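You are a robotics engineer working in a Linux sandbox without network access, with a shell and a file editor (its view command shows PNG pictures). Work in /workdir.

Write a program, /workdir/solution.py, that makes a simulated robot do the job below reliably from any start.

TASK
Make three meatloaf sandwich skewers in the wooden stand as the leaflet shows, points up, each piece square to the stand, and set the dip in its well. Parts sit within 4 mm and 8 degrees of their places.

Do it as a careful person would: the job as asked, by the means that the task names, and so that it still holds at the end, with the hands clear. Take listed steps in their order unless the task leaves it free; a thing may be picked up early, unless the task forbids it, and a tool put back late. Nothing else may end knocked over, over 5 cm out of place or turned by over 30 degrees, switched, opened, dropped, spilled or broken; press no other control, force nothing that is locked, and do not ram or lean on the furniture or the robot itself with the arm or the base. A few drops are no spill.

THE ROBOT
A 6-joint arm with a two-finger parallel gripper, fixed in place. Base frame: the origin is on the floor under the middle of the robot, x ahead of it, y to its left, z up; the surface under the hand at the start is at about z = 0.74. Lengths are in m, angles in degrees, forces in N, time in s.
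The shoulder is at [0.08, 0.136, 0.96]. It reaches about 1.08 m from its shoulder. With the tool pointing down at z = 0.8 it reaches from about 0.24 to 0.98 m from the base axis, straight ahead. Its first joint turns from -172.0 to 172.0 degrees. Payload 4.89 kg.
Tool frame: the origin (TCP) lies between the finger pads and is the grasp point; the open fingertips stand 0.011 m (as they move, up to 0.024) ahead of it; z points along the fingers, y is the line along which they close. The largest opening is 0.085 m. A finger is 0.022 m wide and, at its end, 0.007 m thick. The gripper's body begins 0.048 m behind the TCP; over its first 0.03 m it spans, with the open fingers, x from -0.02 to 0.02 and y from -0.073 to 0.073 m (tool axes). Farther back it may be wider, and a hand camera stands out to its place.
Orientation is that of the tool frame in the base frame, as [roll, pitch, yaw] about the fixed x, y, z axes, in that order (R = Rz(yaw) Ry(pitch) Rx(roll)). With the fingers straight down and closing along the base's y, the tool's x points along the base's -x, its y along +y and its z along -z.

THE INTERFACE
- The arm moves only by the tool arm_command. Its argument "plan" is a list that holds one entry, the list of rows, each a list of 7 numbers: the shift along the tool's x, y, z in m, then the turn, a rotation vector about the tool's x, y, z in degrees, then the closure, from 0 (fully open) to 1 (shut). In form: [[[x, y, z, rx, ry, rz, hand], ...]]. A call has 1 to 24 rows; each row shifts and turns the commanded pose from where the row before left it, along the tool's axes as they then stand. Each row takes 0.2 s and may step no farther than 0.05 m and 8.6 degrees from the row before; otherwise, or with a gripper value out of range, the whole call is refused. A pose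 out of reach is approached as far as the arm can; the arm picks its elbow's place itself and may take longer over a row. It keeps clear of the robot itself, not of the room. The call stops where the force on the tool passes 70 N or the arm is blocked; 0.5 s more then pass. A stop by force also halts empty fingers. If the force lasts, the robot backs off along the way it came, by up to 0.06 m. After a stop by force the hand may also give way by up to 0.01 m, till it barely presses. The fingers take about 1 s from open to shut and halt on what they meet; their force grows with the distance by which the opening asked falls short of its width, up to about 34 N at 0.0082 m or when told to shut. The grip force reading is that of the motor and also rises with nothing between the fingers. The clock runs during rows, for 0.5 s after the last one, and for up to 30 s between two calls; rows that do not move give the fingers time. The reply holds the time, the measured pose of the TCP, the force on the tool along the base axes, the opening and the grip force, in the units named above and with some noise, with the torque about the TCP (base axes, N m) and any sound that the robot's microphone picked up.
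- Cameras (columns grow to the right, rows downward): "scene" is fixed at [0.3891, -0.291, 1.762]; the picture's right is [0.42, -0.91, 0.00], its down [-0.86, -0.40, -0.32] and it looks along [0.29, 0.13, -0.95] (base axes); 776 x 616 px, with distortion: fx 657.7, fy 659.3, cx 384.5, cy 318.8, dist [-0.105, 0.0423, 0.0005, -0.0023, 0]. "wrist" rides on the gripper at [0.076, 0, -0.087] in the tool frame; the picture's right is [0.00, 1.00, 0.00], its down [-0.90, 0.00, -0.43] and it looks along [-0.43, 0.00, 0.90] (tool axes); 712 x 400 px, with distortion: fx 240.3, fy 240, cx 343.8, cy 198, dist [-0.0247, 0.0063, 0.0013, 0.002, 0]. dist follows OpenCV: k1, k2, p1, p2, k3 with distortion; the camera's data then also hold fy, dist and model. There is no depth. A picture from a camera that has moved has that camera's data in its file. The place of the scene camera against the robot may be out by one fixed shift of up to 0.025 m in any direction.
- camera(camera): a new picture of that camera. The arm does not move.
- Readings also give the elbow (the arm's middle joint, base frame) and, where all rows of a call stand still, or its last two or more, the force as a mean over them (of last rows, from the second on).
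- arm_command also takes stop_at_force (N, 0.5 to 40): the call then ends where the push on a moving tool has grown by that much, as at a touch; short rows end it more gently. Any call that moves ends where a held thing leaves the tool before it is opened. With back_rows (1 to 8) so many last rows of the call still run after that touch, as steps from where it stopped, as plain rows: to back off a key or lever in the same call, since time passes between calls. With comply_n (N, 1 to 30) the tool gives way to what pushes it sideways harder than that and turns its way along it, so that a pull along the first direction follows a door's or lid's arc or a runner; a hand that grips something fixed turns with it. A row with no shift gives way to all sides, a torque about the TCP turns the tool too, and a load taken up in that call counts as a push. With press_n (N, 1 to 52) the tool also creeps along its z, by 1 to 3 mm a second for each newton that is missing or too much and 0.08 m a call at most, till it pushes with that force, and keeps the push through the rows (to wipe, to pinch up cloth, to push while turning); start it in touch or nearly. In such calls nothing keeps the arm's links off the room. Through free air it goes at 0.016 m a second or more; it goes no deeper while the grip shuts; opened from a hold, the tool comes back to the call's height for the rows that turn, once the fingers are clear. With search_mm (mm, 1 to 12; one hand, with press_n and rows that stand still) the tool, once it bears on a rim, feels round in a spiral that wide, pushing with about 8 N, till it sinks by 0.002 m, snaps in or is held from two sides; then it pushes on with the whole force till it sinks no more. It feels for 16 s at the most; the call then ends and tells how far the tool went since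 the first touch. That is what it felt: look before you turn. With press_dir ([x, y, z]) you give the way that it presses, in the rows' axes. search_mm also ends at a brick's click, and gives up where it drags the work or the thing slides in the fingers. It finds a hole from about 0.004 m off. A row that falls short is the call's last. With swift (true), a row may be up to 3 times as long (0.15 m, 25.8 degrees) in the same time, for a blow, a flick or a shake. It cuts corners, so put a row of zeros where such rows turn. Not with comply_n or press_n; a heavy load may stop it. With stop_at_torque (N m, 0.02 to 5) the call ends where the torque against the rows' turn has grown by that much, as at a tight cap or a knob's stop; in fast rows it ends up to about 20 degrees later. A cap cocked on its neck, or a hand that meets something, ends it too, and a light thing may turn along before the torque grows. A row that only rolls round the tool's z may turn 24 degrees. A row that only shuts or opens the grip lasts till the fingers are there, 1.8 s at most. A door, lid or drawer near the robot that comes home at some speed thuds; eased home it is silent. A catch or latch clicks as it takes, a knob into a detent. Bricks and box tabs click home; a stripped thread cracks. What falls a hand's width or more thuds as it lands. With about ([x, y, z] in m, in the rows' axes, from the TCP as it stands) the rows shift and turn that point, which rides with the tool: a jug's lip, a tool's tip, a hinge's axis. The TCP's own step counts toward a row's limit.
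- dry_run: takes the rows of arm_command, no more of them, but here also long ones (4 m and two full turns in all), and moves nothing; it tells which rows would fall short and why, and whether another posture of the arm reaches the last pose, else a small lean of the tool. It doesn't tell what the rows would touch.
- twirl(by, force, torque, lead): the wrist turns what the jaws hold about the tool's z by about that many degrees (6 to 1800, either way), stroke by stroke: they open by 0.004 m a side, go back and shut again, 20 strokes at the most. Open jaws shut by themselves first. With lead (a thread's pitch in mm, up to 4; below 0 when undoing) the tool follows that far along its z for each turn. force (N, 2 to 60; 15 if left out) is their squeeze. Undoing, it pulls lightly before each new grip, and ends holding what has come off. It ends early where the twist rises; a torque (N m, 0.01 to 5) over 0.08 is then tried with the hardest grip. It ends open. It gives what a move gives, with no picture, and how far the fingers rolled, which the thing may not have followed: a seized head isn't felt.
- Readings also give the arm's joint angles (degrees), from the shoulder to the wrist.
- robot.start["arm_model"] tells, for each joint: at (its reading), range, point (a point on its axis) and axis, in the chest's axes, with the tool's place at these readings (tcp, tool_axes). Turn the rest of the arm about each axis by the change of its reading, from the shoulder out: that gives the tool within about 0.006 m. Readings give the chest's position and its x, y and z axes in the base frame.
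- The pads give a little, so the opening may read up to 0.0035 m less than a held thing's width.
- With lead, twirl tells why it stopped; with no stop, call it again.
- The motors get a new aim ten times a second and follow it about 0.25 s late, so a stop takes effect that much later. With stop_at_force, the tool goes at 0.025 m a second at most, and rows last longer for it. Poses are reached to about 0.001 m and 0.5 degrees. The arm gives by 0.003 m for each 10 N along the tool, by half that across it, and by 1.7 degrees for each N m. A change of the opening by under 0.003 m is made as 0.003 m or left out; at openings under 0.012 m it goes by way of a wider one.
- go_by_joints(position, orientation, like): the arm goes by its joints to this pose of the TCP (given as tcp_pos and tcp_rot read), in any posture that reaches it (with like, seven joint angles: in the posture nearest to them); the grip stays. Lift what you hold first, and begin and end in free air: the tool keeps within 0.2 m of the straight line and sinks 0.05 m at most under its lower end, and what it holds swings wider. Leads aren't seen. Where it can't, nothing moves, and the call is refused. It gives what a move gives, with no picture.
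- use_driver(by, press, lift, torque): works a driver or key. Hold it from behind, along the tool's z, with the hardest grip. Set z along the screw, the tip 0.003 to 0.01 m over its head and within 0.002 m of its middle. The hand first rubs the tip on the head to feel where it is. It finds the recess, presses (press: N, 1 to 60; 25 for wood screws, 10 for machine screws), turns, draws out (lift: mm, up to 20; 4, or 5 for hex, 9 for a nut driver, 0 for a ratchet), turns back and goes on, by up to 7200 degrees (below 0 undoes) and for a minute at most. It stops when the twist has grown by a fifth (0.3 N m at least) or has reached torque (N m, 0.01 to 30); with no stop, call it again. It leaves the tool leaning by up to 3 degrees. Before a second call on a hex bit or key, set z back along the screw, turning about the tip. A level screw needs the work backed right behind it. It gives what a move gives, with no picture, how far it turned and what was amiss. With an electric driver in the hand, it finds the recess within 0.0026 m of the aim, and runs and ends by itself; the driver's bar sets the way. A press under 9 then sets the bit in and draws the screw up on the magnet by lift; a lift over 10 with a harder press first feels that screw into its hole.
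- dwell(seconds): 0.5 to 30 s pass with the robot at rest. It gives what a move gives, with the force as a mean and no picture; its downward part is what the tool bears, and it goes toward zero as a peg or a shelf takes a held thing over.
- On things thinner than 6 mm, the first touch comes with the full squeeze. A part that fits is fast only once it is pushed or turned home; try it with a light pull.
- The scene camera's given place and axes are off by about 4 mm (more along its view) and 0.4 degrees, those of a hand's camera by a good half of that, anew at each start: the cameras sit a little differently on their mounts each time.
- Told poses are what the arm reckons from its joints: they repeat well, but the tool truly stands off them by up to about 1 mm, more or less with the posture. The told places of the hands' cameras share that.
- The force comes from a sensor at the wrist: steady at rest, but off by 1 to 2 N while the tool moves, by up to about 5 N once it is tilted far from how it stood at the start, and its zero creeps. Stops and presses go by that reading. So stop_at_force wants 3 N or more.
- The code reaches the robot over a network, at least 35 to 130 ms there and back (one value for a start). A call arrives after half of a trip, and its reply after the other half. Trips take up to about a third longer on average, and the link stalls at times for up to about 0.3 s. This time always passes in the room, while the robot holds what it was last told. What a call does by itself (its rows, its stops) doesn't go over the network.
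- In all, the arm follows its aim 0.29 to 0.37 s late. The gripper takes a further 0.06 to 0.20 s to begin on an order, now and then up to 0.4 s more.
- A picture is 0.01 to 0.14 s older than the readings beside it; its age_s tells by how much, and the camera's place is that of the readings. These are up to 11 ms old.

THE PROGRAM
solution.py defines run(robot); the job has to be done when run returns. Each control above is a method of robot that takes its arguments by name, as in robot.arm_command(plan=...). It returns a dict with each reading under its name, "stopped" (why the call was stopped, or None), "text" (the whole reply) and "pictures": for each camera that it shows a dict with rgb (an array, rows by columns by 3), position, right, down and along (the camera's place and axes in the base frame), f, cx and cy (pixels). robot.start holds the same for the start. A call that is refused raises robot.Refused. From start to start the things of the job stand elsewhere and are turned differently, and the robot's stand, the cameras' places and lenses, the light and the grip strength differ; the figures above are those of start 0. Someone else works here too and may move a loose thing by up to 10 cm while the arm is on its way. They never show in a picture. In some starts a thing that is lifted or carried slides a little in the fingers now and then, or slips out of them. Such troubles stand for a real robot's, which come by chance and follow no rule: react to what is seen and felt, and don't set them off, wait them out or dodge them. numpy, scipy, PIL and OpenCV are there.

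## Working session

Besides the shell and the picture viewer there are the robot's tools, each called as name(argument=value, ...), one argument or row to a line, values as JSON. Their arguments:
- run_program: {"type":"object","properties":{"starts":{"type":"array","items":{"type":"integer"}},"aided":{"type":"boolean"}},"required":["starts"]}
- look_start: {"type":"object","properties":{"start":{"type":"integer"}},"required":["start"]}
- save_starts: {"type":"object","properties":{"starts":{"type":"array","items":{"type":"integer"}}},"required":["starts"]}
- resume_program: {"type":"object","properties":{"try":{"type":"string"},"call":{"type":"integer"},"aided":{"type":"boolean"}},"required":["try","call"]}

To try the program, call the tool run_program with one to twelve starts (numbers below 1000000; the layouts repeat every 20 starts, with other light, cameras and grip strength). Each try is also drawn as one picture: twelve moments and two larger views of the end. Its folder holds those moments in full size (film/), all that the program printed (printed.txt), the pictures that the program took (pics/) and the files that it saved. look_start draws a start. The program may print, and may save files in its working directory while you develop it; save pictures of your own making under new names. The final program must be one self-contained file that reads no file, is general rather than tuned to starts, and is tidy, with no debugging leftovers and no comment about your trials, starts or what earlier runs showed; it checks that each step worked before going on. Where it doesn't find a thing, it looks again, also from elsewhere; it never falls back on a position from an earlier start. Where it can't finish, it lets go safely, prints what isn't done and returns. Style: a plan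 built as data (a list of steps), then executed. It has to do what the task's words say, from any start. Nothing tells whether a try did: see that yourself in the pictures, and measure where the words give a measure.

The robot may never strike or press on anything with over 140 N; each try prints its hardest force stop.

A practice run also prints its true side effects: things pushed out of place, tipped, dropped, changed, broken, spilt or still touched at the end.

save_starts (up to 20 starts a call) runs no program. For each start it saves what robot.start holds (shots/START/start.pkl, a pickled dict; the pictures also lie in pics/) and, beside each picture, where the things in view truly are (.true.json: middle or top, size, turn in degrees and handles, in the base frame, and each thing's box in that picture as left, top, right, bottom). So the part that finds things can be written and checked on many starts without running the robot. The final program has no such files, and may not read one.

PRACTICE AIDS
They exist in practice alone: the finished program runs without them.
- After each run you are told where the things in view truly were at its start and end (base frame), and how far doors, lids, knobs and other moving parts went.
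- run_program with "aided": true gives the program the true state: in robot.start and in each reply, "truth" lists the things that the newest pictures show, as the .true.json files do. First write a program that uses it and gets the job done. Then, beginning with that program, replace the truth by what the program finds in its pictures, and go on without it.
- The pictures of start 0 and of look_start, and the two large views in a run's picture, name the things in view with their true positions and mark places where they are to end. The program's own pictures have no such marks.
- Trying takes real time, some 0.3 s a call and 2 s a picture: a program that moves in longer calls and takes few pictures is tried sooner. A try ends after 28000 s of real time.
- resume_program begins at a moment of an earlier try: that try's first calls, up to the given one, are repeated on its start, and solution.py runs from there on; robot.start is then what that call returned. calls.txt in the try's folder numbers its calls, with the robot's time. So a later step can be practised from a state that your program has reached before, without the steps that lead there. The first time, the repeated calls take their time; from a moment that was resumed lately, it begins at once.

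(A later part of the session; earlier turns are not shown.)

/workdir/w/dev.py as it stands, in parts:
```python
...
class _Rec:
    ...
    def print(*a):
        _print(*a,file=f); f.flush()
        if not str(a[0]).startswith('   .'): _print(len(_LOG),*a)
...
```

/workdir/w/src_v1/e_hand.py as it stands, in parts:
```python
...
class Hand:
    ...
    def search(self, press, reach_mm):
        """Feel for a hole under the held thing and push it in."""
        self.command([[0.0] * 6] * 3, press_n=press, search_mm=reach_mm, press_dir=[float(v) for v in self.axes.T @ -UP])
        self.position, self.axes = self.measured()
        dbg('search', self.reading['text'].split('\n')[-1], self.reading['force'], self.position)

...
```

run_program(
  starts=[74,75,76,77,78,79,80,81,83,86,88,91],
  aided=true,
)

```text
start 74: the program ran to its end; ended at 1081 s after 803 calls; force stops 0; side effects: none; picture: runs/025_start74/film.png
truly, at the start (base frame, m): dip pot middle [0.434, -0.205, 0.771], turned 28.0 degrees; toast square middle [0.563, 0.189, 0.759], turned 168.0 degrees; toast square middle [0.495, 0.22, 0.759], turned -8.0 degrees; steel skewer middle [0.66, 0.018, 0.804], turned -90.0 degrees; meatloaf square middle [0.391, -0.367, 0.76], turned 119.0 degrees; tomato slice middle [0.563, -0.41, 0.755], turned 161.0 degrees; toast square middle [0.663, 0.163, 0.759], turned 158.0 degrees; toast square middle [0.552, 0.302, 0.757], turned -5.0 degrees; steel skewer middle [0.66, -0.027, 0.804], turned -90.0 degrees; meatloaf square middle [0.545, -0.273, 0.76], turned -84.0 degrees; cheese square middle [0.617, -0.294, 0.757], turned -67.0 degrees; toast square middle [0.699, 0.244, 0.759], turned 91.0 degrees; toast square middle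 [0.633, 0.245, 0.759], turned -94.0 degrees; steel skewer middle [0.66, -0.072, 0.804], turned -90.0 degrees; meatloaf square middle [0.658, -0.443, 0.748], turned 31.0 degrees; cucumber slice middle [0.48, -0.383, 0.757], turned 88.0 degrees
truly, at the end (base frame, m): dip pot middle [0.56, -0.163, 0.775], turned -55.0 degrees; toast square middle [0.56, 0.057, 0.823], turned 90.0 degrees; toast square middle [0.56, -0.086, 0.783], turned -90.0 degrees; steel skewer middle [0.561, 0.057, 0.808], turned -90.0 degrees; meatloaf square middle [0.56, -0.016, 0.798], turned -180.0 degrees; tomato slice middle [0.56, 0.057, 0.811], turned 125.0 degrees; toast square middle [0.56, -0.015, 0.823], turned 90.0 degrees; toast square middle [0.559, -0.086, 0.823], turned 0.0 degrees; steel skewer middle [0.561, -0.015, 0.808], turned -90.0 degrees; meatloaf square middle [0.56, 0.057, 0.798], turned 0.0 degrees; cheese square middle [0.56, -0.016, 0.811], turned 0.0 degrees; toast square middle [0.561, 0.057, 0.783], turned 180.0 degrees; toast square middle [0.561, -0.015, 0.783], turned 180.0 degrees; steel skewer middle [0.559, -0.087, 0.808], turned -90.0 degrees; meatloaf square middle [0.559, -0.087, 0.798], turned 0.0 degrees; cucumber slice middle [0.56, -0.087, 0.811], turned 172.0 degrees
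321 thread meatloaf on skewer 1 as layer 2: the meatloaf is not where it was
489 thread tomato on skewer 1 as layer 3: the tomato slipped out of the fingers
803 The three skewers and the dip are in the stand.

start 75: the program ran to its end; ended at 827 s after 684 calls; force stops 0; side effects: none; picture: runs/025_start75/film.png
truly, at the start (base frame, m): dip pot middle [0.675, -0.525, 0.765], turned -91.0 degrees; toast square middle [0.748, 0.155, 0.759], turned 165.0 degrees; toast square middle [0.699, -0.025, 0.759], turned -110.0 degrees; steel skewer middle [0.71, -0.082, 0.804], turned -90.0 degrees; meatloaf square middle [0.611, -0.407, 0.76], turned -67.0 degrees; tomato slice middle [0.526, -0.579, 0.745], turned -96.0 degrees; toast square middle [0.499, -0.065, 0.759], turned -70.0 degrees; toast square middle [0.595, 0.145, 0.759], turned -85.0 degrees; steel skewer middle [0.71, -0.127, 0.804], turned -90.0 degrees; meatloaf square middle [0.444, -0.5, 0.76], turned 77.0 degrees; cheese square middle [0.745, -0.465, 0.757], turned -66.0 degrees; toast square middle [0.524, 0.112, 0.759], turned 57.0 degrees; toast square middle [0.725, 0.065, 0.759], turned -87.0 degrees; steel skewer middle [0.71, -0.172, 0.804], turned -90.0 degrees; meatloaf square middle [0.727, -0.234, 0.76], turned 83.0 degrees; cucumber slice middle [0.522, -0.493, 0.757], turned 31.0 degrees
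truly, at the end (base frame, m): dip pot middle [0.609, -0.263, 0.775], turned -16.0 degrees; toast square middle [0.609, -0.188, 0.783], turned 90.0 degrees; toast square middle [0.61, -0.187, 0.823], turned 180.0 degrees; steel skewer middle [0.61, -0.043, 0.808], turned -90.0 degrees; meatloaf square middle [0.61, -0.115, 0.798], turned 0.0 degrees; tomato slice middle [0.61, -0.043, 0.811], turned 177.0 degrees; toast square middle [0.61, -0.042, 0.823], turned 0.0 degrees; toast square middle [0.61, -0.115, 0.783], turned 1.0 degrees; steel skewer middle [0.61, -0.115, 0.808], turned -90.0 degrees; meatloaf square middle [0.61, -0.043, 0.798], turned -1.0 degrees; cheese square middle [0.609, -0.116, 0.811], turned -1.0 degrees; toast square middle [0.61, -0.116, 0.823], turned 0.0 degrees; toast square middle [0.611, -0.044, 0.783], turned 0.0 degrees; steel skewer middle [0.609, -0.188, 0.808], turned -90.0 degrees; meatloaf square middle [0.61, -0.188, 0.798], turned 90.0 degrees; cucumber slice middle [0.609, -0.187, 0.811], turned -51.0 degrees
684 The three skewers and the dip are in the stand.

start 76: the program ran to its end; ended at 895 s after 712 calls; force stops 0; side effects: none; picture: runs/025_start76/film.png
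truly, at the start (base frame, m): dip pot middle [0.534, -0.279, 0.771], turned -19.0 degrees; toast square middle [0.588, 0.138, 0.759], turned -173.0 degrees; toast square middle [0.571, -0.008, 0.759], turned -179.0 degrees; steel skewer middle [0.76, -0.031, 0.804], turned -90.0 degrees; meatloaf square middle [0.783, -0.486, 0.748], turned 80.0 degrees; tomato slice middle [0.671, -0.484, 0.745], turned 54.0 degrees; toast square middle [0.772, 0.037, 0.759], turned 78.0 degrees; toast square middle [0.662, 0.181, 0.759], turned 91.0 degrees; steel skewer middle [0.76, -0.076, 0.804], turned -90.0 degrees; meatloaf square middle [0.581, -0.484, 0.754], turned -25.0 degrees; cheese square middle [0.745, -0.265, 0.757], turned -168.0 degrees; toast square middle [0.697, 0.092, 0.759], turned 128.0 degrees; toast square middle [0.786, 0.197, 0.759], turned 158.0 degrees; steel skewer middle [0.76, -0.121, 0.804], turned -90.0 degrees; meatloaf square middle [0.663, -0.341, 0.76], turned -93.0 degrees; cucumber slice middle [0.491, -0.426, 0.757], turned -66.0 degrees
truly, at the end (base frame, m): dip pot middle [0.659, -0.212, 0.775], turned 56.0 degrees; toast square middle [0.66, -0.137, 0.783], turned -89.0 degrees; toast square middle [0.66, 0.007, 0.783], turned -91.0 degrees; steel skewer middle [0.659, 0.007, 0.808], turned -89.0 degrees; meatloaf square middle [0.659, -0.138, 0.798], turned 90.0 degrees; tomato slice middle [0.659, 0.008, 0.811], turned 75.0 degrees; toast square middle [0.66, 0.007, 0.823], turned 0.0 degrees; toast square middle [0.66, -0.065, 0.783], turned 179.0 degrees; steel skewer middle [0.659, -0.066, 0.808], turned -90.0 degrees; meatloaf square middle [0.661, -0.066, 0.798], turned -90.0 degrees; cheese square middle [0.66, -0.065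, 0.811], turned -90.0 degrees; toast square middle [0.66, -0.137, 0.823], turned 180.0 degrees; toast square middle [0.66, -0.065, 0.823], turned 90.0 degrees; steel skewer middle [0.66, -0.138, 0.808], turned -94.0 degrees; meatloaf square middle [0.659, 0.006, 0.798], turned 180.0 degrees; cucumber slice middle [0.66, -0.137, 0.811], turned -147.0 degrees
712 The three skewers and the dip are in the stand.

start 77: the program ran to its end; ended at 929 s after 719 calls; force stops 0; side effects: none; picture: runs/025_start77/film.png
truly, at the start (base frame, m): dip pot middle [0.765, -0.326, 0.771], turned 84.0 degrees; toast square middle [0.578, -0.054, 0.759], turned 84.0 degrees; toast square middle [0.786, 0.104, 0.759], turned 85.0 degrees; steel skewer middle [0.76, -0.081, 0.804], turned -90.0 degrees; meatloaf square middle [0.753, -0.416, 0.76], turned 29.0 degrees; tomato slice middle [0.603, -0.503, 0.757], turned 140.0 degrees; toast square middle [0.535, 0.097, 0.759], turned -51.0 degrees; toast square middle [0.679, 0.166, 0.759], turned 120.0 degrees; steel skewer middle [0.76, -0.126, 0.804], turned -90.0 degrees; meatloaf square middle [0.505, -0.162, 0.76], turned 54.0 degrees; cheese square middle [0.665, -0.421, 0.757], turned 9.0 degrees; toast square middle [0.743, -0.014, 0.759], turned 74.0 degrees; toast square middle [0.806, 0.176, 0.757], turned -44.0 degrees; steel skewer middle [0.76, -0.171, 0.804], turned -90.0 degrees; meatloaf square middle [0.736, -0.55, 0.748], turned -174.0 degrees; cucumber slice middle [0.494, -0.292, 0.757], turned 104.0 degrees
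truly, at the end (base frame, m): dip pot middle [0.659, -0.263, 0.775], turned 0.0 degrees; toast square middle [0.66, -0.042, 0.783], turned 0.0 degrees; toast square middle [0.66, -0.043, 0.823], turned 0.0 degrees; steel skewer middle [0.66, -0.043, 0.808], turned -90.0 degrees; meatloaf square middle [0.66, -0.115, 0.798], turned 90.0 degrees; tomato slice middle [0.661, -0.042, 0.811], turned -141.0 degrees; toast square middle [0.661, -0.115, 0.823], turned 0.0 degrees; toast square middle [0.66, -0.186, 0.783], turned -180.0 degrees; steel skewer middle [0.66, -0.115, 0.808], turned -90.0 degrees; meatloaf square middle [0.66, -0.187, 0.798], turned 0.0 degrees; cheese square middle [0.661, -0.114, 0.811], turned 90.0 degrees; toast square middle [0.661, -0.115, 0.783], turned 0.0 degrees; toast square middle [0.66, -0.187, 0.823], turned -90.0 degrees; steel skewer middle [0.66, -0.187, 0.808], turned -90.0 degrees; meatloaf square middle [0.661, -0.042, 0.798], turned -90.0 degrees; cucumber slice middle [0.66, -0.187, 0.811], turned -172.0 degrees
425 thread tomato on skewer 1 as layer 3: the tomato slipped out of the fingers
719 The three skewers and the dip are in the stand.

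start 78: the program ran to its end; ended at 1014 s after 753 calls; force stops 0; side effects: none; picture: runs/025_start78/film.png
truly, at the start (base frame, m): dip pot middle [0.552, -0.31, 0.771], turned -99.0 degrees; toast square middle [0.661, 0.0, 0.759], turned -111.0 degrees; toast square middle [0.587, 0.154, 0.756], turned -118.0 degrees; steel skewer middle [0.81, -0.131, 0.804], turned -90.0 degrees; meatloaf square middle [0.542, -0.467, 0.76], turned 11.0 degrees; tomato slice middle [0.687, -0.445, 0.757], turned 25.0 degrees; toast square middle [0.62, -0.093, 0.759], turned 132.0 degrees; toast square middle [0.686, 0.148, 0.758], turned 24.0 degrees; steel skewer middle [0.81, -0.176, 0.804], turned -90.0 degrees; meatloaf square middle [0.801, -0.284, 0.76], turned -135.0 degrees; cheese square middle [0.811, -0.446, 0.757], turned -3.0 degrees; toast square middle [0.786, 0.119, 0.759], turned -121.0 degrees; toast square middle [0.815, -0.064, 0.759], turned 177.0 degrees; steel skewer middle [0.81, -0.221, 0.804], turned -90.0 degrees; meatloaf square middle [0.592, -0.24, 0.76], turned -158.0 degrees; cucumber slice middle [0.815, -0.629, 0.745], turned -109.0 degrees
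truly, at the end (base frame, m): dip pot middle [0.711, -0.313, 0.775], turned 177.0 degrees; toast square middle [0.71, -0.092, 0.783], turned -180.0 degrees; toast square middle [0.71, -0.165, 0.783], turned 180.0 degrees; steel skewer middle [0.71, -0.093, 0.808], turned -90.0 degrees; meatloaf square middle [0.71, -0.093, 0.798], turned 90.0 degrees; tomato slice middle [0.71, -0.094, 0.811], turned -58.0 degrees; toast square middle [0.71, -0.236, 0.823], turned -180.0 degrees; toast square middle [0.71, -0.236, 0.783], turned 90.0 degrees; steel skewer middle [0.71, -0.165, 0.808], turned -89.0 degrees; meatloaf square middle [0.71, -0.238, 0.798], turned -180.0 degrees; cheese square middle [0.708, -0.166, 0.811], turned -89.0 degrees; toast square middle [0.711, -0.165, 0.823], turned 180.0 degrees; toast square middle [0.71, -0.092, 0.823], turned -180.0 degrees; steel skewer middle [0.71, -0.237, 0.808], turned -90.0 degrees; meatloaf square middle [0.708, -0.165, 0.798], turned -90.0 degrees; cucumber slice middle [0.71, -0.236, 0.811], turned -12.0 degrees
480 thread cheese on skewer 2 as layer 3: the cheese has shifted in the fingers
482 free the hand: the cheese slipped out of the fingers
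753 The three skewers and the dip are in the stand.

start 79: the program ran to its end; ended at 862 s after 699 calls; force stops 0; side effects: none; picture: runs/025_start79/film.png
truly, at the start (base frame, m): dip pot middle [0.847, -0.429, 0.771], turned -63.0 degrees; toast square middle [0.721, 0.255, 0.756], turned 99.0 degrees; toast square middle [0.623, 0.216, 0.759], turned -137.0 degrees; steel skewer middle [0.81, -0.031, 0.804], turned -90.0 degrees; meatloaf square middle [0.797, -0.196, 0.76], turned 48.0 degrees; tomato slice middle [0.812, -0.319, 0.757], turned -13.0 degrees; toast square middle [0.741, 0.182, 0.759], turned 56.0 degrees; toast square middle [0.806, 0.089, 0.759], turned 71.0 degrees; steel skewer middle [0.81, -0.076, 0.804], turned -90.0 degrees; meatloaf square middle [0.739, -0.495, 0.748], turned 63.0 degrees; cheese square middle [0.646, -0.499, 0.745], turned 92.0 degrees; toast square middle [0.597, 0.043, 0.759], turned 34.0 degrees; toast square middle [0.834, 0.235, 0.759], turned 53.0 degrees; steel skewer middle [0.81, -0.121, 0.804], turned -90.0 degrees; meatloaf square middle [0.567, -0.113, 0.76], turned -67.0 degrees; cucumber slice middle [0.562, -0.397, 0.757], turned 110.0 degrees
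truly, at the end (base frame, m): dip pot middle [0.71, -0.214, 0.775], turned -147.0 degrees; toast square middle [0.71, -0.136, 0.783], turned 178.0 degrees; toast square middle [0.71, -0.137, 0.823], turned -90.0 degrees; steel skewer middle [0.709, 0.007, 0.808], turned -90.0 degrees; meatloaf square middle [0.71, -0.137, 0.798], turned 90.0 degrees; tomato slice middle [0.71, 0.008, 0.811], turned 64.0 degrees; toast square middle [0.709, 0.007, 0.823], turned 0.0 degrees; toast square middle [0.71, 0.006, 0.783], turned -1.0 degrees; steel skewer middle [0.71, -0.065, 0.808], turned -90.0 degrees; meatloaf square middle [0.71, -0.066, 0.798], turned 0.0 degrees; cheese square middle [0.71, -0.065, 0.811], turned -180.0 degrees; toast square middle [0.71, -0.066, 0.783], turned 90.0 degrees; toast square middle [0.71, -0.065, 0.823], turned 0.0 degrees; steel skewer middle [0.71, -0.137, 0.808], turned -90.0 degrees; meatloaf square middle [0.71, 0.007, 0.798], turned 0.0 degrees; cucumber slice middle [0.71, -0.137, 0.811], turned -166.0 degrees
187 thread toast on skewer 1 as layer 1: the toast is not where it was
699 The three skewers and the dip are in the stand.

start 80: the program ran to its end; ended at 855 s after 679 calls; force stops 0; side effects: none; picture: runs/025_start80/film.png
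truly, at the start (base frame, m): dip pot middle [0.753, -0.241, 0.771], turned 58.0 degrees; toast square middle [0.554, -0.021, 0.759], turned 154.0 degrees; toast square middle [0.564, 0.123, 0.759], turned 98.0 degrees; steel skewer middle [0.76, -0.032, 0.804], turned -90.0 degrees; meatloaf square middle [0.567, -0.383, 0.76], turned 43.0 degrees; tomato slice middle [0.501, -0.298, 0.757], turned -113.0 degrees; toast square middle [0.778, 0.036, 0.759], turned -39.0 degrees; toast square middle [0.68, 0.237, 0.759], turned -94.0 degrees; steel skewer middle [0.76, -0.077, 0.804], turned -90.0 degrees; meatloaf square middle [0.564, -0.106, 0.76], turned 68.0 degrees; cheese square middle [0.778, -0.449, 0.757], turned -13.0 degrees; toast square middle [0.648, 0.132, 0.759], turned 4.0 degrees; toast square middle [0.775, 0.201, 0.759], turned -30.0 degrees; steel skewer middle [0.76, -0.122, 0.804], turned -90.0 degrees; meatloaf square middle [0.668, -0.494, 0.748], turned 48.0 degrees; cucumber slice middle [0.707, -0.318, 0.757], turned -122.0 degrees
truly, at the end (base frame, m): dip pot middle [0.66, -0.213, 0.775], turned 134.0 degrees; toast square middle [0.66, 0.007, 0.823], turned 90.0 degrees; toast square middle [0.66, -0.137, 0.783], turned -179.0 degrees; steel skewer middle [0.66, 0.006, 0.808], turned -90.0 degrees; meatloaf square middle [0.66, -0.065, 0.798], turned 90.0 degrees; tomato slice middle [0.66, 0.008, 0.811], turned 161.0 degrees; toast square middle [0.66, -0.136, 0.823], turned -90.0 degrees; toast square middle [0.659, -0.065, 0.783], turned -180.0 degrees; steel skewer middle [0.659, -0.066, 0.808], turned -90.0 degrees; meatloaf square middle [0.66, 0.006, 0.798], turned 0.0 degrees; cheese square middle [0.66, -0.066,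 0.811], turned -90.0 degrees; toast square middle [0.661, 0.007, 0.783], turned 91.0 degrees; toast square middle [0.66, -0.066, 0.823], turned -90.0 degrees; steel skewer middle [0.66, -0.137, 0.808], turned -91.0 degrees; meatloaf square middle [0.661, -0.137, 0.798], turned 0.0 degrees; cucumber slice middle [0.66, -0.137, 0.811], turned 158.0 degrees
679 The three skewers and the dip are in the stand.

start 81: the program ran to its end; ended at 1077 s after 826 calls; force stops 0; side effects: none; picture: runs/025_start81/film.png
truly, at the start (base frame, m): dip pot middle [0.527, -0.193, 0.771], turned 61.0 degrees; toast square middle [0.761, 0.02, 0.759], turned 96.0 degrees; toast square middle [0.552, 0.237, 0.759], turned 91.0 degrees; steel skewer middle [0.76, -0.031, 0.804], turned -90.0 degrees; meatloaf square middle [0.496, -0.352, 0.76], turned 91.0 degrees; tomato slice middle [0.683, -0.413, 0.757], turned 7.0 degrees; toast square middle [0.549, 0.036, 0.759], turned -150.0 degrees; toast square middle [0.639, 0.256, 0.756], turned 152.0 degrees; steel skewer middle [0.76, -0.076, 0.804], turned -90.0 degrees; meatloaf square middle [0.79, -0.487, 0.748], turned -8.0 degrees; cheese square middle [0.598, -0.503, 0.745], turned -85.0 degrees; toast square middle [0.807, 0.159, 0.757], turned 132.0 degrees; toast square middle [0.728, 0.221, 0.759], turned 155.0 degrees; steel skewer middle [0.76, -0.121, 0.804], turned -90.0 degrees; meatloaf square middle [0.784, -0.378, 0.76], turned 145.0 degrees; cucumber slice middle [0.51, -0.459, 0.755], turned -114.0 degrees
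truly, at the end (base frame, m): dip pot middle [0.66, -0.212, 0.775], turned 141.0 degrees; toast square middle [0.659, -0.137, 0.823], turned 90.0 degrees; toast square middle [0.661, 0.006, 0.783], turned -180.0 degrees; steel skewer middle [0.66, 0.006, 0.808], turned -89.0 degrees; meatloaf square middle [0.66, 0.007, 0.798], turned 180.0 degrees; tomato slice middle [0.66, 0.007, 0.811], turned -54.0 degrees; toast square middle [0.66, -0.138, 0.783], turned -90.0 degrees; toast square middle [0.66, -0.065, 0.823], turned 90.0 degrees; steel skewer middle [0.66, -0.064, 0.808], turned -89.0 degrees; meatloaf square middle [0.659, -0.137, 0.798], turned 0.0 degrees; cheese square middle [0.66, -0.065, 0.811], turned 0.0 degrees; toast square middle [0.661, 0.007, 0.823], turned 180.0 degrees; toast square middle [0.66, -0.064, 0.783], turned 90.0 degrees; steel skewer middle [0.66, -0.136, 0.808], turned -90.0 degrees; meatloaf square middle [0.66, -0.065, 0.798], turned 90.0 degrees; cucumber slice middle [0.66, -0.137, 0.811], turned -114.0 degrees
486 thread tomato on skewer 1 as layer 3: the fingers did not close on the tomato
513 thread tomato on skewer 1 as layer 3: the tomato slipped out of the fingers
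826 The three skewers and the dip are in the stand.

start 83: the program ran to its end; ended at 877 s after 712 calls; force stops 0; side effects: none; picture: runs/025_start83/film.png
truly, at the start (base frame, m): dip pot middle [0.462, -0.287, 0.771], turned -169.0 degrees; toast square middle [0.511, -0.01, 0.759], turned 78.0 degrees; toast square middle [0.501, 0.199, 0.758], turned 33.0 degrees; steel skewer middle [0.71, -0.081, 0.804], turned -90.0 degrees; meatloaf square middle [0.454, -0.376, 0.76], turned 43.0 degrees; tomato slice middle [0.527, -0.406, 0.757], turned -75.0 degrees; toast square middle [0.695, -0.005, 0.759], turned 165.0 degrees; toast square middle [0.597, 0.114, 0.759], turned -127.0 degrees; steel skewer middle [0.71, -0.126, 0.804], turned -90.0 degrees; meatloaf square middle [0.722, -0.498, 0.76], turned -44.0 degrees; cheese square middle [0.499, -0.52, 0.753], turned -141.0 degrees; toast square middle [0.715, 0.194, 0.759], turned 164.0 degrees; toast square middle [0.76, 0.103, 0.756], turned -83.0 degrees; steel skewer middle [0.71, -0.171, 0.804], turned -90.0 degrees; meatloaf square middle [0.498, -0.183, 0.76], turned 27.0 degrees; cucumber slice middle [0.59, -0.564, 0.745], turned -140.0 degrees
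truly, at the end (base frame, m): dip pot middle [0.611, -0.262, 0.775], turned 108.0 degrees; toast square middle [0.611, -0.114, 0.783], turned 0.0 degrees; toast square middle [0.61, -0.187, 0.823], turned 90.0 degrees; steel skewer middle [0.61, -0.043, 0.808], turned -90.0 degrees; meatloaf square middle [0.61, -0.187, 0.798], turned 90.0 degrees; tomato slice middle [0.61, -0.044, 0.811], turned 8.0 degrees; toast square middle [0.61, -0.042, 0.823], turned 90.0 degrees; toast square middle [0.61, -0.114, 0.823], turned 180.0 degrees; steel skewer middle [0.61, -0.115, 0.808], turned -90.0 degrees; meatloaf square middle [0.61, -0.115, 0.798], turned -90.0 degrees; cheese square middle [0.611, -0.115, 0.811], turned -90.0 degrees; toast square middle [0.61, -0.186, 0.783], turned 90.0 degrees; toast square middle [0.61, -0.041, 0.783], turned 0.0 degrees; steel skewer middle [0.61, -0.186, 0.808], turned -90.0 degrees; meatloaf square middle [0.611, -0.043, 0.798], turned 90.0 degrees; cucumber slice middle [0.61, -0.187, 0.811], turned -55.0 degrees
229 thread toast on skewer 2 as layer 1: a finger met something at the toast
712 The three skewers and the dip are in the stand.

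start 86: the program ran to its end; ended at 938 s after 729 calls; force stops 0; side effects: none; picture: runs/025_start86/film.png
truly, at the start (base frame, m): dip pot middle [0.556, -0.277, 0.771], turned -56.0 degrees; toast square middle [0.548, -0.037, 0.759], turned 7.0 degrees; toast square middle [0.557, 0.095, 0.759], turned -88.0 degrees; steel skewer middle [0.76, -0.131, 0.804], turned -90.0 degrees; meatloaf square middle [0.796, -0.583, 0.754], turned -139.0 degrees; tomato slice middle [0.709, -0.44, 0.757], turned -31.0 degrees; toast square middle [0.812, 0.077, 0.756], turned 125.0 degrees; toast square middle [0.765, -0.071, 0.759], turned -174.0 degrees; steel skewer middle [0.76, -0.176, 0.804], turned -90.0 degrees; meatloaf square middle [0.609, -0.603, 0.748], turned 146.0 degrees; cheese square middle [0.699, -0.607, 0.745], turned -14.0 degrees; toast square middle [0.74, 0.152, 0.757], turned 98.0 degrees; toast square middle [0.655, 0.083, 0.759], turned -80.0 degrees; steel skewer middle [0.76, -0.221, 0.804], turned -90.0 degrees; meatloaf square middle [0.764, -0.339, 0.76], turned -127.0 degrees; cucumber slice middle [0.537, -0.527, 0.757], turned 170.0 degrees
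truly, at the end (base frame, m): dip pot middle [0.661, -0.313, 0.775], turned 25.0 degrees; toast square middle [0.66, -0.166, 0.783], turned 91.0 degrees; toast square middle [0.661, -0.093, 0.783], turned 0.0 degrees; steel skewer middle [0.66, -0.093, 0.808], turned -90.0 degrees; meatloaf square middle [0.66, -0.237, 0.798], turned -90.0 degrees; tomato slice middle [0.66, -0.092, 0.811], turned -112.0 degrees; toast square middle [0.661, -0.093, 0.823], turned 180.0 degrees; toast square middle [0.66, -0.236, 0.823], turned 180.0 degrees; steel skewer middle [0.66, -0.164, 0.808], turned -90.0 degrees; meatloaf square middle [0.66, -0.093, 0.798], turned 90.0 degrees; cheese square middle [0.661, -0.165, 0.811], turned -90.0 degrees; toast square middle [0.66, -0.165, 0.823], turned 90.0 degrees; toast square middle [0.66, -0.237, 0.783], turned 0.0 degrees; steel skewer middle [0.66, -0.237, 0.808], turned -89.0 degrees; meatloaf square middle [0.661, -0.165, 0.798], turned 180.0 degrees; cucumber slice middle [0.659, -0.237, 0.811], turned 92.0 degrees
266 thread toast on skewer 3 as layer 1: the toast is not where it was
729 The three skewers and the dip are in the stand.

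start 88: the program ran to its end; ended at 950 s after 748 calls; force stops 0; side effects: none; picture: runs/025_start88/film.png
truly, at the start (base frame, m): dip pot middle [0.522, -0.228, 0.771], turned -84.0 degrees; toast square middle [0.764, 0.112, 0.755], turned -25.0 degrees; toast square middle [0.507, 0.095, 0.759], turned -88.0 degrees; steel skewer middle [0.71, -0.131, 0.804], turned -90.0 degrees; meatloaf square middle [0.593, -0.434, 0.76], turned -17.0 degrees; tomato slice middle [0.708, -0.428, 0.757], turned -146.0 degrees; toast square middle [0.505, -0.037, 0.759], turned 94.0 degrees; toast square middle [0.6, 0.062, 0.759], turned 26.0 degrees; steel skewer middle [0.71, -0.176, 0.804], turned -90.0 degrees; meatloaf square middle [0.474, -0.296, 0.76], turned 64.0 degrees; cheese square middle [0.701, -0.651, 0.745], turned 153.0 degrees; toast square middle [0.652, -0.012, 0.759], turned 177.0 degrees; toast square middle [0.689, -0.086, 0.759], turned 87.0 degrees; steel skewer middle [0.71, -0.221, 0.804], turned -90.0 degrees; meatloaf square middle [0.532, -0.573, 0.755], turned -30.0 degrees; cucumber slice middle [0.704, -0.51, 0.757], turned -91.0 degrees
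truly, at the end (base frame, m): dip pot middle [0.609, -0.312, 0.775], turned -3.0 degrees; toast square middle [0.61, -0.238, 0.783], turned -90.0 degrees; toast square middle [0.61, -0.092, 0.783], turned 0.0 degrees; steel skewer middle [0.61, -0.093, 0.808], turned -90.0 degrees; meatloaf square middle [0.61, -0.093, 0.798], turned -90.0 degrees; tomato slice middle [0.61, -0.093, 0.811], turned -68.0 degrees; toast square middle [0.61, -0.164, 0.783], turned 178.0 degrees; toast square middle [0.61, -0.092, 0.823], turned 90.0 degrees; steel skewer middle [0.61, -0.164, 0.808], turned -90.0 degrees; meatloaf square middle [0.611, -0.165, 0.798], turned 0.0 degrees; cheese square middle [0.611, -0.166, 0.811], turned 90.0 degrees; toast square middle [0.61, -0.164, 0.823], turned 180.0 degrees; toast square middle [0.61, -0.237, 0.823], turned 0.0 degrees; steel skewer middle [0.61, -0.237, 0.808], turned -90.0 degrees; meatloaf square middle [0.61, -0.237, 0.798], turned -90.0 degrees; cucumber slice middle [0.61, -0.237, 0.811], turned -8.0 degrees
348 thread meatloaf on skewer 2 as layer 2: the meatloaf slipped out of the fingers
748 The three skewers and the dip are in the stand.

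start 91: the program ran to its end; ended at 1017 s after 748 calls; force stops 0; side effects: none; picture: runs/025_start91/film.png
truly, at the start (base frame, m): dip pot middle [0.542, -0.268, 0.771], turned -130.0 degrees; toast square middle [0.818, -0.115, 0.759], turned -84.0 degrees; toast square middle [0.705, 0.039, 0.759], turned -13.0 degrees; steel skewer middle [0.81, -0.181, 0.804], turned -90.0 degrees; meatloaf square middle [0.602, -0.442, 0.76], turned 81.0 degrees; tomato slice middle [0.737, -0.64, 0.745], turned -117.0 degrees; toast square middle [0.742, -0.065, 0.759], turned -102.0 degrees; toast square middle [0.776, 0.084, 0.759], turned -100.0 degrees; steel skewer middle [0.81, -0.226, 0.804], turned -90.0 degrees; meatloaf square middle [0.623, -0.27, 0.76], turned -172.0 degrees; cheese square middle [0.827, -0.628, 0.752], turned -160.0 degrees; toast square middle [0.806, -0.037, 0.759], turned -92.0 degrees; toast square middle [0.858, 0.028, 0.756], turned 175.0 degrees; steel skewer middle [0.81, -0.271, 0.804], turned -90.0 degrees; meatloaf square middle [0.702, -0.526, 0.76], turned -100.0 degrees; cucumber slice middle [0.628, -0.603, 0.757], turned 141.0 degrees
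truly, at the end (base frame, m): dip pot middle [0.709, -0.363, 0.775], turned 152.0 degrees; toast square middle [0.71, -0.143, 0.823], turned -90.0 degrees; toast square middle [0.71, -0.288, 0.783], turned -92.0 degrees; steel skewer middle [0.71, -0.143, 0.808], turned -90.0 degrees; meatloaf square middle [0.709, -0.286, 0.798], turned 0.0 degrees; tomato slice middle [0.71, -0.143, 0.811], turned -53.0 degrees; toast square middle [0.71, -0.215, 0.823], turned -90.0 degrees; toast square middle [0.71, -0.215, 0.783], turned 180.0 degrees; steel skewer middle [0.71, -0.215, 0.808], turned -90.0 degrees; meatloaf square middle [0.71, -0.142, 0.798], turned -90.0 degrees; cheese square middle [0.71, -0.215, 0.811], turned 90.0 degrees; toast square middle [0.71, -0.142, 0.783], turned -180.0 degrees; toast square middle [0.71, -0.286, 0.823], turned 90.0 degrees; steel skewer middle [0.71, -0.287, 0.808], turned -90.0 degrees; meatloaf square middle [0.71, -0.215, 0.798], turned 180.0 degrees; cucumber slice middle [0.709, -0.287, 0.811], turned 65.0 degrees
748 The three skewers and the dip are in the stand.
```

```bash
cd /workdir && cat > w/t_grips.py <<'EOF'
import sys,re,glob,numpy as np,collections
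rows=collections.defaultdict(list)
for r in sorted(g for p in sys.argv[2:] for g in glob.glob(p)):
    L=open(r+'/full.txt').read().splitlines()
    for i,l in enumerate(L):
        m=re.search(r'\. (\d+) take (\w+) .*tilt (\S+) .*lean (\S+)',l)
        if not m: continue
        seg=[]
        for x in L[i+1:]:
            if 'STEP' in x or ' take ' in x: break
            seg.append(x)
        g=[re.search(r'grip \w+ (\S+) (\S+) (\S+)',x) for x in seg]; g=[tuple(map(float,x.groups())) for x in g if x]
        if not g: continue
        loads=[x for x in seg if ' load ' in x]
        bad=[x.split(': ')[-1] for x in seg if not x.startswith('   .') and ':' in x]
        z=re.search(r'\[\s*(\S+)\s+(\S+)\s+(\S+)\s*\]',loads[0])[3] if loads else None
        rows[m[2]].append((r[5:],int(m[1]),g[-1],[float(x.split()[-1]) for x in loads],z and round(float(z),1),float(m[3]),float(m[4]),bad[:1]))
for k,v in rows.items():
    f=np.array([x[2][2] for x in v]); print(k,len(v),'force',np.percentile(f,[0,10,50,90,100]),'bad',sum(bool(x[-1]) for x in v))
    for x in v:
        if x[-1] or k==sys.argv[1]: print('    ',*x)
EOF
python3 w/t_grips.py tomato 'runs/02[2-5]*' | cut -c1-190
```

```text
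toast 169 force [2.2 2.9 4.  5.  6.5] bad 0
meatloaf 89 force [2.8 3.3 4.4 5.4 6.9] bad 3
     024_start67 321 (42.3, 0.0444, 3.6) [3.6, 3.3, 0.0] 10.9 0.0 0.0 ['the meatloaf slipped out of the fingers']
     024_start67 362 (42.3, 0.0444, 3.6) [3.6, 3.2, 0.0] 10.7 0.0 0.0 ['the meatloaf slipped out of the fingers']
     025_start88 337 (42.3, 0.044, 4.6) [4.6, 0.0] 9.6 0.0 0.0 ['the meatloaf slipped out of the fingers']
tomato 38 force [0.1  0.67 1.2  1.66 2.  ] bad 6
     022_start51 494 (44.1, 0.0445, 1.1) [1.1, 1.0, 1.0, 0.6, 1.1, 0.9, 0.7, 1.0] 17.0 0.0 12.0 []
     022_start51 540 (44.1, 0.0449, 1.5) [1.5, 1.3, 1.3, 1.6, 1.4, 1.3, 1.3, 1.7, 1.8, 1.2, 1.2] 13.5 0.0 0.0 []
     022_start60 430 (44.1, 0.0446, 1.1) [1.1, 1.6, 1.6, 1.6, 0.6, 1.5, 0.6, 0.6, 1.3, 1.3, 0.9, 0.9] 15.2 0.0 0.0 []
     022_start61 497 (44.1, 0.0444, 1.6) [1.6, 0.7, 0.7, 1.0, 1.2, 0.6, 1.1, 1.1, 1.0, 1.1, 0.2, 0.2] 14.9 0.0 0.0 []
     023_start51 430 (44.1, 0.0439, 1.5) [1.5, 0.8, 0.8, 0.8, 0.9, 0.7, 1.1, 1.0] 16.3 0.0 12.0 []
     023_start51 459 (44.1, 0.0449, 1.9) [1.9, 1.9, 1.9, 2.0, 1.5, 1.9, 1.2, 1.2, 1.6, 1.8, 1.8] 14.9 0.0 0.0 []
     024_start62 431 (44.1, 0.0445, 1.2) [1.2, 0.8, 0.8, 1.0, 1.4, 0.5, 0.9, 0.9, 0.8, 1.2, 0.5, 0.5] 12.9 0.0 0.0 []
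     024_start63 449 (44.1, 0.0449, 0.4) [0.4, 0.8, 0.8, 0.3, 0.4, 0.1, 1.3, 1.3, 1.3, 0.3, 1.1, 1.1] 14.9 0.0 0.0 []
     024_start64 416 (44.1, 0.0449, 0.6) [0.6, 1.0, 1.0, 1.5, 1.4, 1.0, 1.3, 1.2, 1.2, 0.6, 0.8, 0.3, 0.3] 14.2 21.0 0.0 []
     024_start65 433 (44.1, 0.0439, 1.5) [1.5, 0.4, 0.4, 0.8, 1.0, 1.3, 1.4, 1.4, 0.3, 1.0, 0.9, 0.9] 15.2 0.0 0.0 []
     024_start66 490 (44.1, 0.044, 1.3) [1.3, 0.6, 0.6, 0.9, 1.1, 0.7, 1.1, 1.1, 0.8, 1.1, 0.8, 0.8] 14.4 0.0 0.0 []
     024_start67 519 (44.1, 0.0447, 1.1) [1.1, 1.1, 1.1, 0.7, 0.8, 0.9, 0.8, 0.8, 1.5, 1.0, 0.6, 0.6] 14.0 0.0 0.0 []
     024_start68 469 (44.1, 0.0431, 1.9) [1.9, 2.0, 2.0, 2.0, 1.7, 1.5, 1.4, 1.4, 1.5, 2.0, 1.8, 1.8] 15.0 0.0 0.0 []
     024_start69 452 (44.1, 0.0435, 1.4) [1.4, 1.2, 1.2, 1.0, 1.0, 1.1, 1.4, 1.4, 1.3, 0.5, 0.9, 0.9] 14.5 0.0 0.0 []
     024_start70 416 (44.1, 0.0445, 0.6) [0.6, 1.0, 1.0, 1.6, 0.1] 14.6 0.0 0.0 ['the tomato slipped out of the fingers']
     024_start70 460 (44.1, 0.0445, 1.0) [1.0, 0.9, 0.9, 0.7, 0.8, 0.9, 1.0, 1.0, 0.6, 1.2, 0.9, 0.9] 14.8 0.0 0.0 []
     024_start71 413 (44.1, 0.0454, 1.3) [1.3, 1.2, 1.2, 1.5, 1.5, 1.2, 0.5, 1.3] 15.5 0.0 12.0 []
     024_start71 443 (44.1, 0.0446, 1.8) [1.8, 1.3, 1.3, 0.7, 0.0, 0.1] 15.3 0.0 0.0 ['the tomato slipped out of the fingers']
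     024_start71 489 (44.1, 0.0443, 1.3) [1.3, 1.3, 1.3, 0.6, 1.2, 1.2, 0.9, 0.5, 1.0, 1.0] 15.2 0.0 0.0 []
     024_start72 427 (44.1, 0.0432, 2.0) [2.0, 1.2, 1.2, 1.0, 1.3, 1.5, 1.5, 1.0, 1.0, 1.2, 1.6, 0.8, 0.8] 13.6 0.0 0.0 []
     024_start73 434 (44.1, 0.0433, 1.6) [1.6, 1.0, 1.0, 0.8, 1.1, 1.4, 1.1, 0.7] 16.1 0.0 12.0 []
     024_start73 464 (44.1, 0.0445, 1.4) [1.4, 1.0, 1.0, 0.8, 0.7, 0.9, 0.6, 0.6, 0.7, 0.8, 1.2, 1.2] 14.2 0.0 0.0 []
     025_start74 467 (44.1, 0.0444, 0.9) [0.9, 0.4, 0.4, 1.9, 1.8, 1.5, 1.7, 0.0] 14.4 23.5 0.0 ['the tomato slipped out of the fingers']
     025_start75 415 (44.1, 0.0444, 1.3) [1.3, 1.3, 1.3, 0.6, 1.2, 1.5, 1.2, 1.2, 1.3, 1.4, 1.6, 1.6] 14.6 0.0 0.0 []
     025_start76 430 (44.1, 0.044, 1.2) [1.2, 1.2, 1.2, 1.1, 0.7, 1.4, 0.8, 0.8, 0.4, 0.1, 0.7, 0.7] 15.1 0.0 0.0 []
     025_start77 414 (44.1, 0.0449, 0.1) [0.1, 0.1] 14.1 0.0 0.0 ['the tomato slipped out of the fingers']
     025_start77 453 (44.1, 0.0444, 1.0) [1.0, 1.3, 1.3, 0.5, 0.7, 1.6, 0.8, 0.8, 1.0, 0.5, 0.8, 0.8] 14.2 0.0 0.0 []
     025_start78 414 (44.1, 0.0452, 0.7) [0.7, 1.0, 1.0, 0.3, 0.6, 0.9, 0.8, 0.8, 0.2, 1.1, 0.6, 0.6] 14.0 0.0 0.0 []
     025_start79 429 (44.1, 0.0445, 0.9) [0.9, 1.2, 1.2, 0.8, 1.0, 1.1, 1.3, 1.3, 1.2, 1.3, 1.2, 1.2] 15.0 0.0 0.0 []
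     025_start80 413 (44.1, 0.0452, 0.9) [0.9, 0.8, 0.8, 0.5, 0.7, 1.3, 0.6, 0.6, 1.3, 0.7, 0.7, 0.7] 14.9 0.0 0.0 []
     025_start81 476 (44.1, 0.0499, 1.2) [] None 0.0 0.0 ['the fingers did not close on the tomato']
     025_start81 497 (44.1, 0.0449, 1.0) [1.0, 0.9, 0.9, 1.2, 0.2] 14.3 0.0 0.0 ['the tomato slipped out of the fingers']
     025_start81 562 (44.1, 0.0449, 1.0) [1.0, 1.3, 1.3, 1.3, 1.2, 1.5, 1.3, 1.3, 1.5, 1.0, 1.2, 1.2] 14.8 0.0 0.0 []
     025_start83 431 (44.1, 0.044, 1.2) [1.2, 0.9, 0.9, 1.4, 1.0, 1.4, 1.0, 1.0, 0.7, 0.8, 0.9, 0.9] 14.2 0.0 0.0 []
     025_start86 462 (44.1, 0.0444, 1.0) [1.0, 1.2, 1.2, 1.7, 0.9, 1.0, 0.9, 0.9, 0.7, 1.4, 0.9, 0.9] 14.0 0.0 0.0 []
     025_start88 452 (44.1, 0.044, 1.3) [1.3, 1.1, 1.1, 0.8, 1.5, 1.1, 1.2, 1.2, 0.9, 1.1, 1.6, 1.6] 15.1 0.0 0.0 []
     025_start91 409 (44.1, 0.0447, 1.5) [1.5, 1.1, 1.1, 1.2, 1.4, 1.2, 1.1, 0.7] 16.2 0.0 12.0 []
     025_start91 439 (44.1, 0.0452, 1.3) [1.3, 1.3, 1.3, 1.2, 1.2, 1.5, 1.3, 1.3, 1.5, 1.1, 1.3, 1.3] 14.8 0.0 0.0 []
cheese 31 force [2.8 3.1 4.  5.5 6.1] bad 3
     024_start71 532 (44.9, 0.0464, 5.5) [5.5] 16.3 15.4 44.0 ['the cheese is not between the fingers']
     024_start71 555 (44.9, 0.0468, 3.2) [3.2, 3.7] 16.2 14.9 44.0 ['the cheese has shifted in the fingers']
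     025_start78 461 (44.9, 0.0464, 4.0) [4.0, 3.7, 0.0, 0.0, 0.0, 0.0] 14.7 0.0 0.0 ['the cheese has shifted in the fingers']
cucumber 28 force [1.1  1.64 2.95 5.23 6.7 ] bad 0
dip 29 force [ 3.2   4.36 17.8  19.4  20.3 ] bad 1
     024_start68 726 (42.5, 0.0448, 18.6) [18.6, 18.1, 0.1] 7.9 0.0 0.0 ['the dip slipped out of the fingers']
```

```bash
cd /workdir && cat w/exp1.py | head -40 | cut -c1-180; for k in tomato cucumber; do echo == $k; cat runs/*/full.txt runs/00*/printed.txt 2>/dev/null | grep -E "grip $k" | awk '{for(i=1;i<=NF;i++) if($i=="grip"){a[$(i+2)]=a[$(i+2)]" "$(i+4)}} END{for(k in a) print k, substr(a[k],1,330)}' | sort; done; grep -l -i "dent" runs/*/*.txt 2>/dev/null | head
```

```text
def run(robot):
    np.set_printoptions(precision=1,suppress=True,linewidth=200)
    h=Hand(robot)
    def find(name,near):
        h.move([near[0],near[1],0.95],pointing_down(0))
        return [t for t in robot.camera(camera='wrist')['truth'] if name in t['name']][0]
    for name,near,w,asks in (('tomato',(0.527,-0.406),0.046,(44.0,43.2,42.4)),('cucumber',(0.59,-0.564),0.044,(42.1,))):
        t=find(name,near)
        for rel,ov in ((0,7.3),(9,7.3),(18,7.3),(27,7.3),(0,4.5),(18,4.5),(0,9.0),(18,9.0)):
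            c=np.array(t['centre']); hd=wrap(t['yaw']+rel,180)
            h.set_opening(0.056)
            h.move(c+UP*0.06,pointing_down(hd))
            h.move(c+UP*(0.005-ov/1000+fingertip(w)),step=0.005,force=5)
            line='%s rel %d ov %.1f:'%(name,rel,ov)
            for a in asks:
                h.set_opening(a/1000); R=[]
                for k in range(4):
                    R.append('%.1f/%.1f'%(h.reading['width']*1e3,h.reading['finger_force'])); h.command([[0.]*6])
                line+='  [%.1f] '%a+' '.join(R)
                h.set_opening(0.05)
            h.move(c+UP*0.06)
            t2=[x for x in robot.camera(camera='wrist')['truth'] if name in x['name']][0]
            print(line,'dyaw',t2['yaw']-t['yaw']); t=t2
== tomato
39.6  2.1 1.7 1.7 2.5 2.3
39.7  2.7
39.8  2.8 1.8 2.1 1.7
39.9  0.6 2.5
40.0  2.4 2.3
40.1  2.2 1.5 2.3 1.7
40.2  1.6 2.1 1.8
40.3  1.6 2.3 1.6
40.4  0.0
40.5  1.8 1.7 2.2
40.7  1.4 2.0
40.8  1.8 2.7 1.5 1.6
40.9  0.4 0.3 2.4 0.4
41.1  1.8 1.7 2.3 0.1 1.2 0.1
41.3  2.3 2.2 1.6 0.6
41.4  0.9 0.1
41.5  2.5 0.1 2.2 0.1 1.2 1.4
41.6  0.9 0.3
41.7  1.1 2.3 2.2 2.0 0.1
41.8  1.3 1.9 1.8 2.1
41.9  1.7 2.2
42.0  2.6 2.0
42.7  1.2 1.2 1.2 0.6 0.6 2.0 1.9 1.6 2.4 2.2 0.6 0.1 1.5 0.1 1.0 0.9 1.9 1.7 1.8 2.6 2.2 1.8 1.6 0.9 1.9 1.1 1.5 1.2 0.1 0.1
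44.1  1.1 2.2 1.6 1.4 1.4 1.3 1.1 0.6 0.9 1.1 1.2 0.9 1.3 1.8 0.7 1.5 1.2 1.2 1.4 1.0 0.7 1.4 1.1 1.5 1.1 1.6 1.5 1.9 1.2 0.4 0.6 1.5 1.3 1.1 1.9 1.4 0.6 1.0 1.3 1.8 1.3 2.0 1.6 1.4 0.9 1.3 1.2 0.1 1.0 0.7 0.9 0.9 1.2 1.0 1.0 1.2 1.0 1.3 1.5 1.3
== cucumber
42.0  1.2 3.6 3.7 2.3 1.9 5.2 1.3 4.0 2.8 3.5 3.1 4.7 1.0 1.9 3.3 2.8 4.2 3.8 1.9 2.7 2.0 2.2 3.6 2.9 4.2 5.3 4.4 1.5 6.7 5.2 1.1 4.3 5.4 4.8 3.1 2.5 4.8 3.8 2.8 2.1 1.7 2.2 3.0 1.3 2.1 3.0 2.9
42.1  3.3
```

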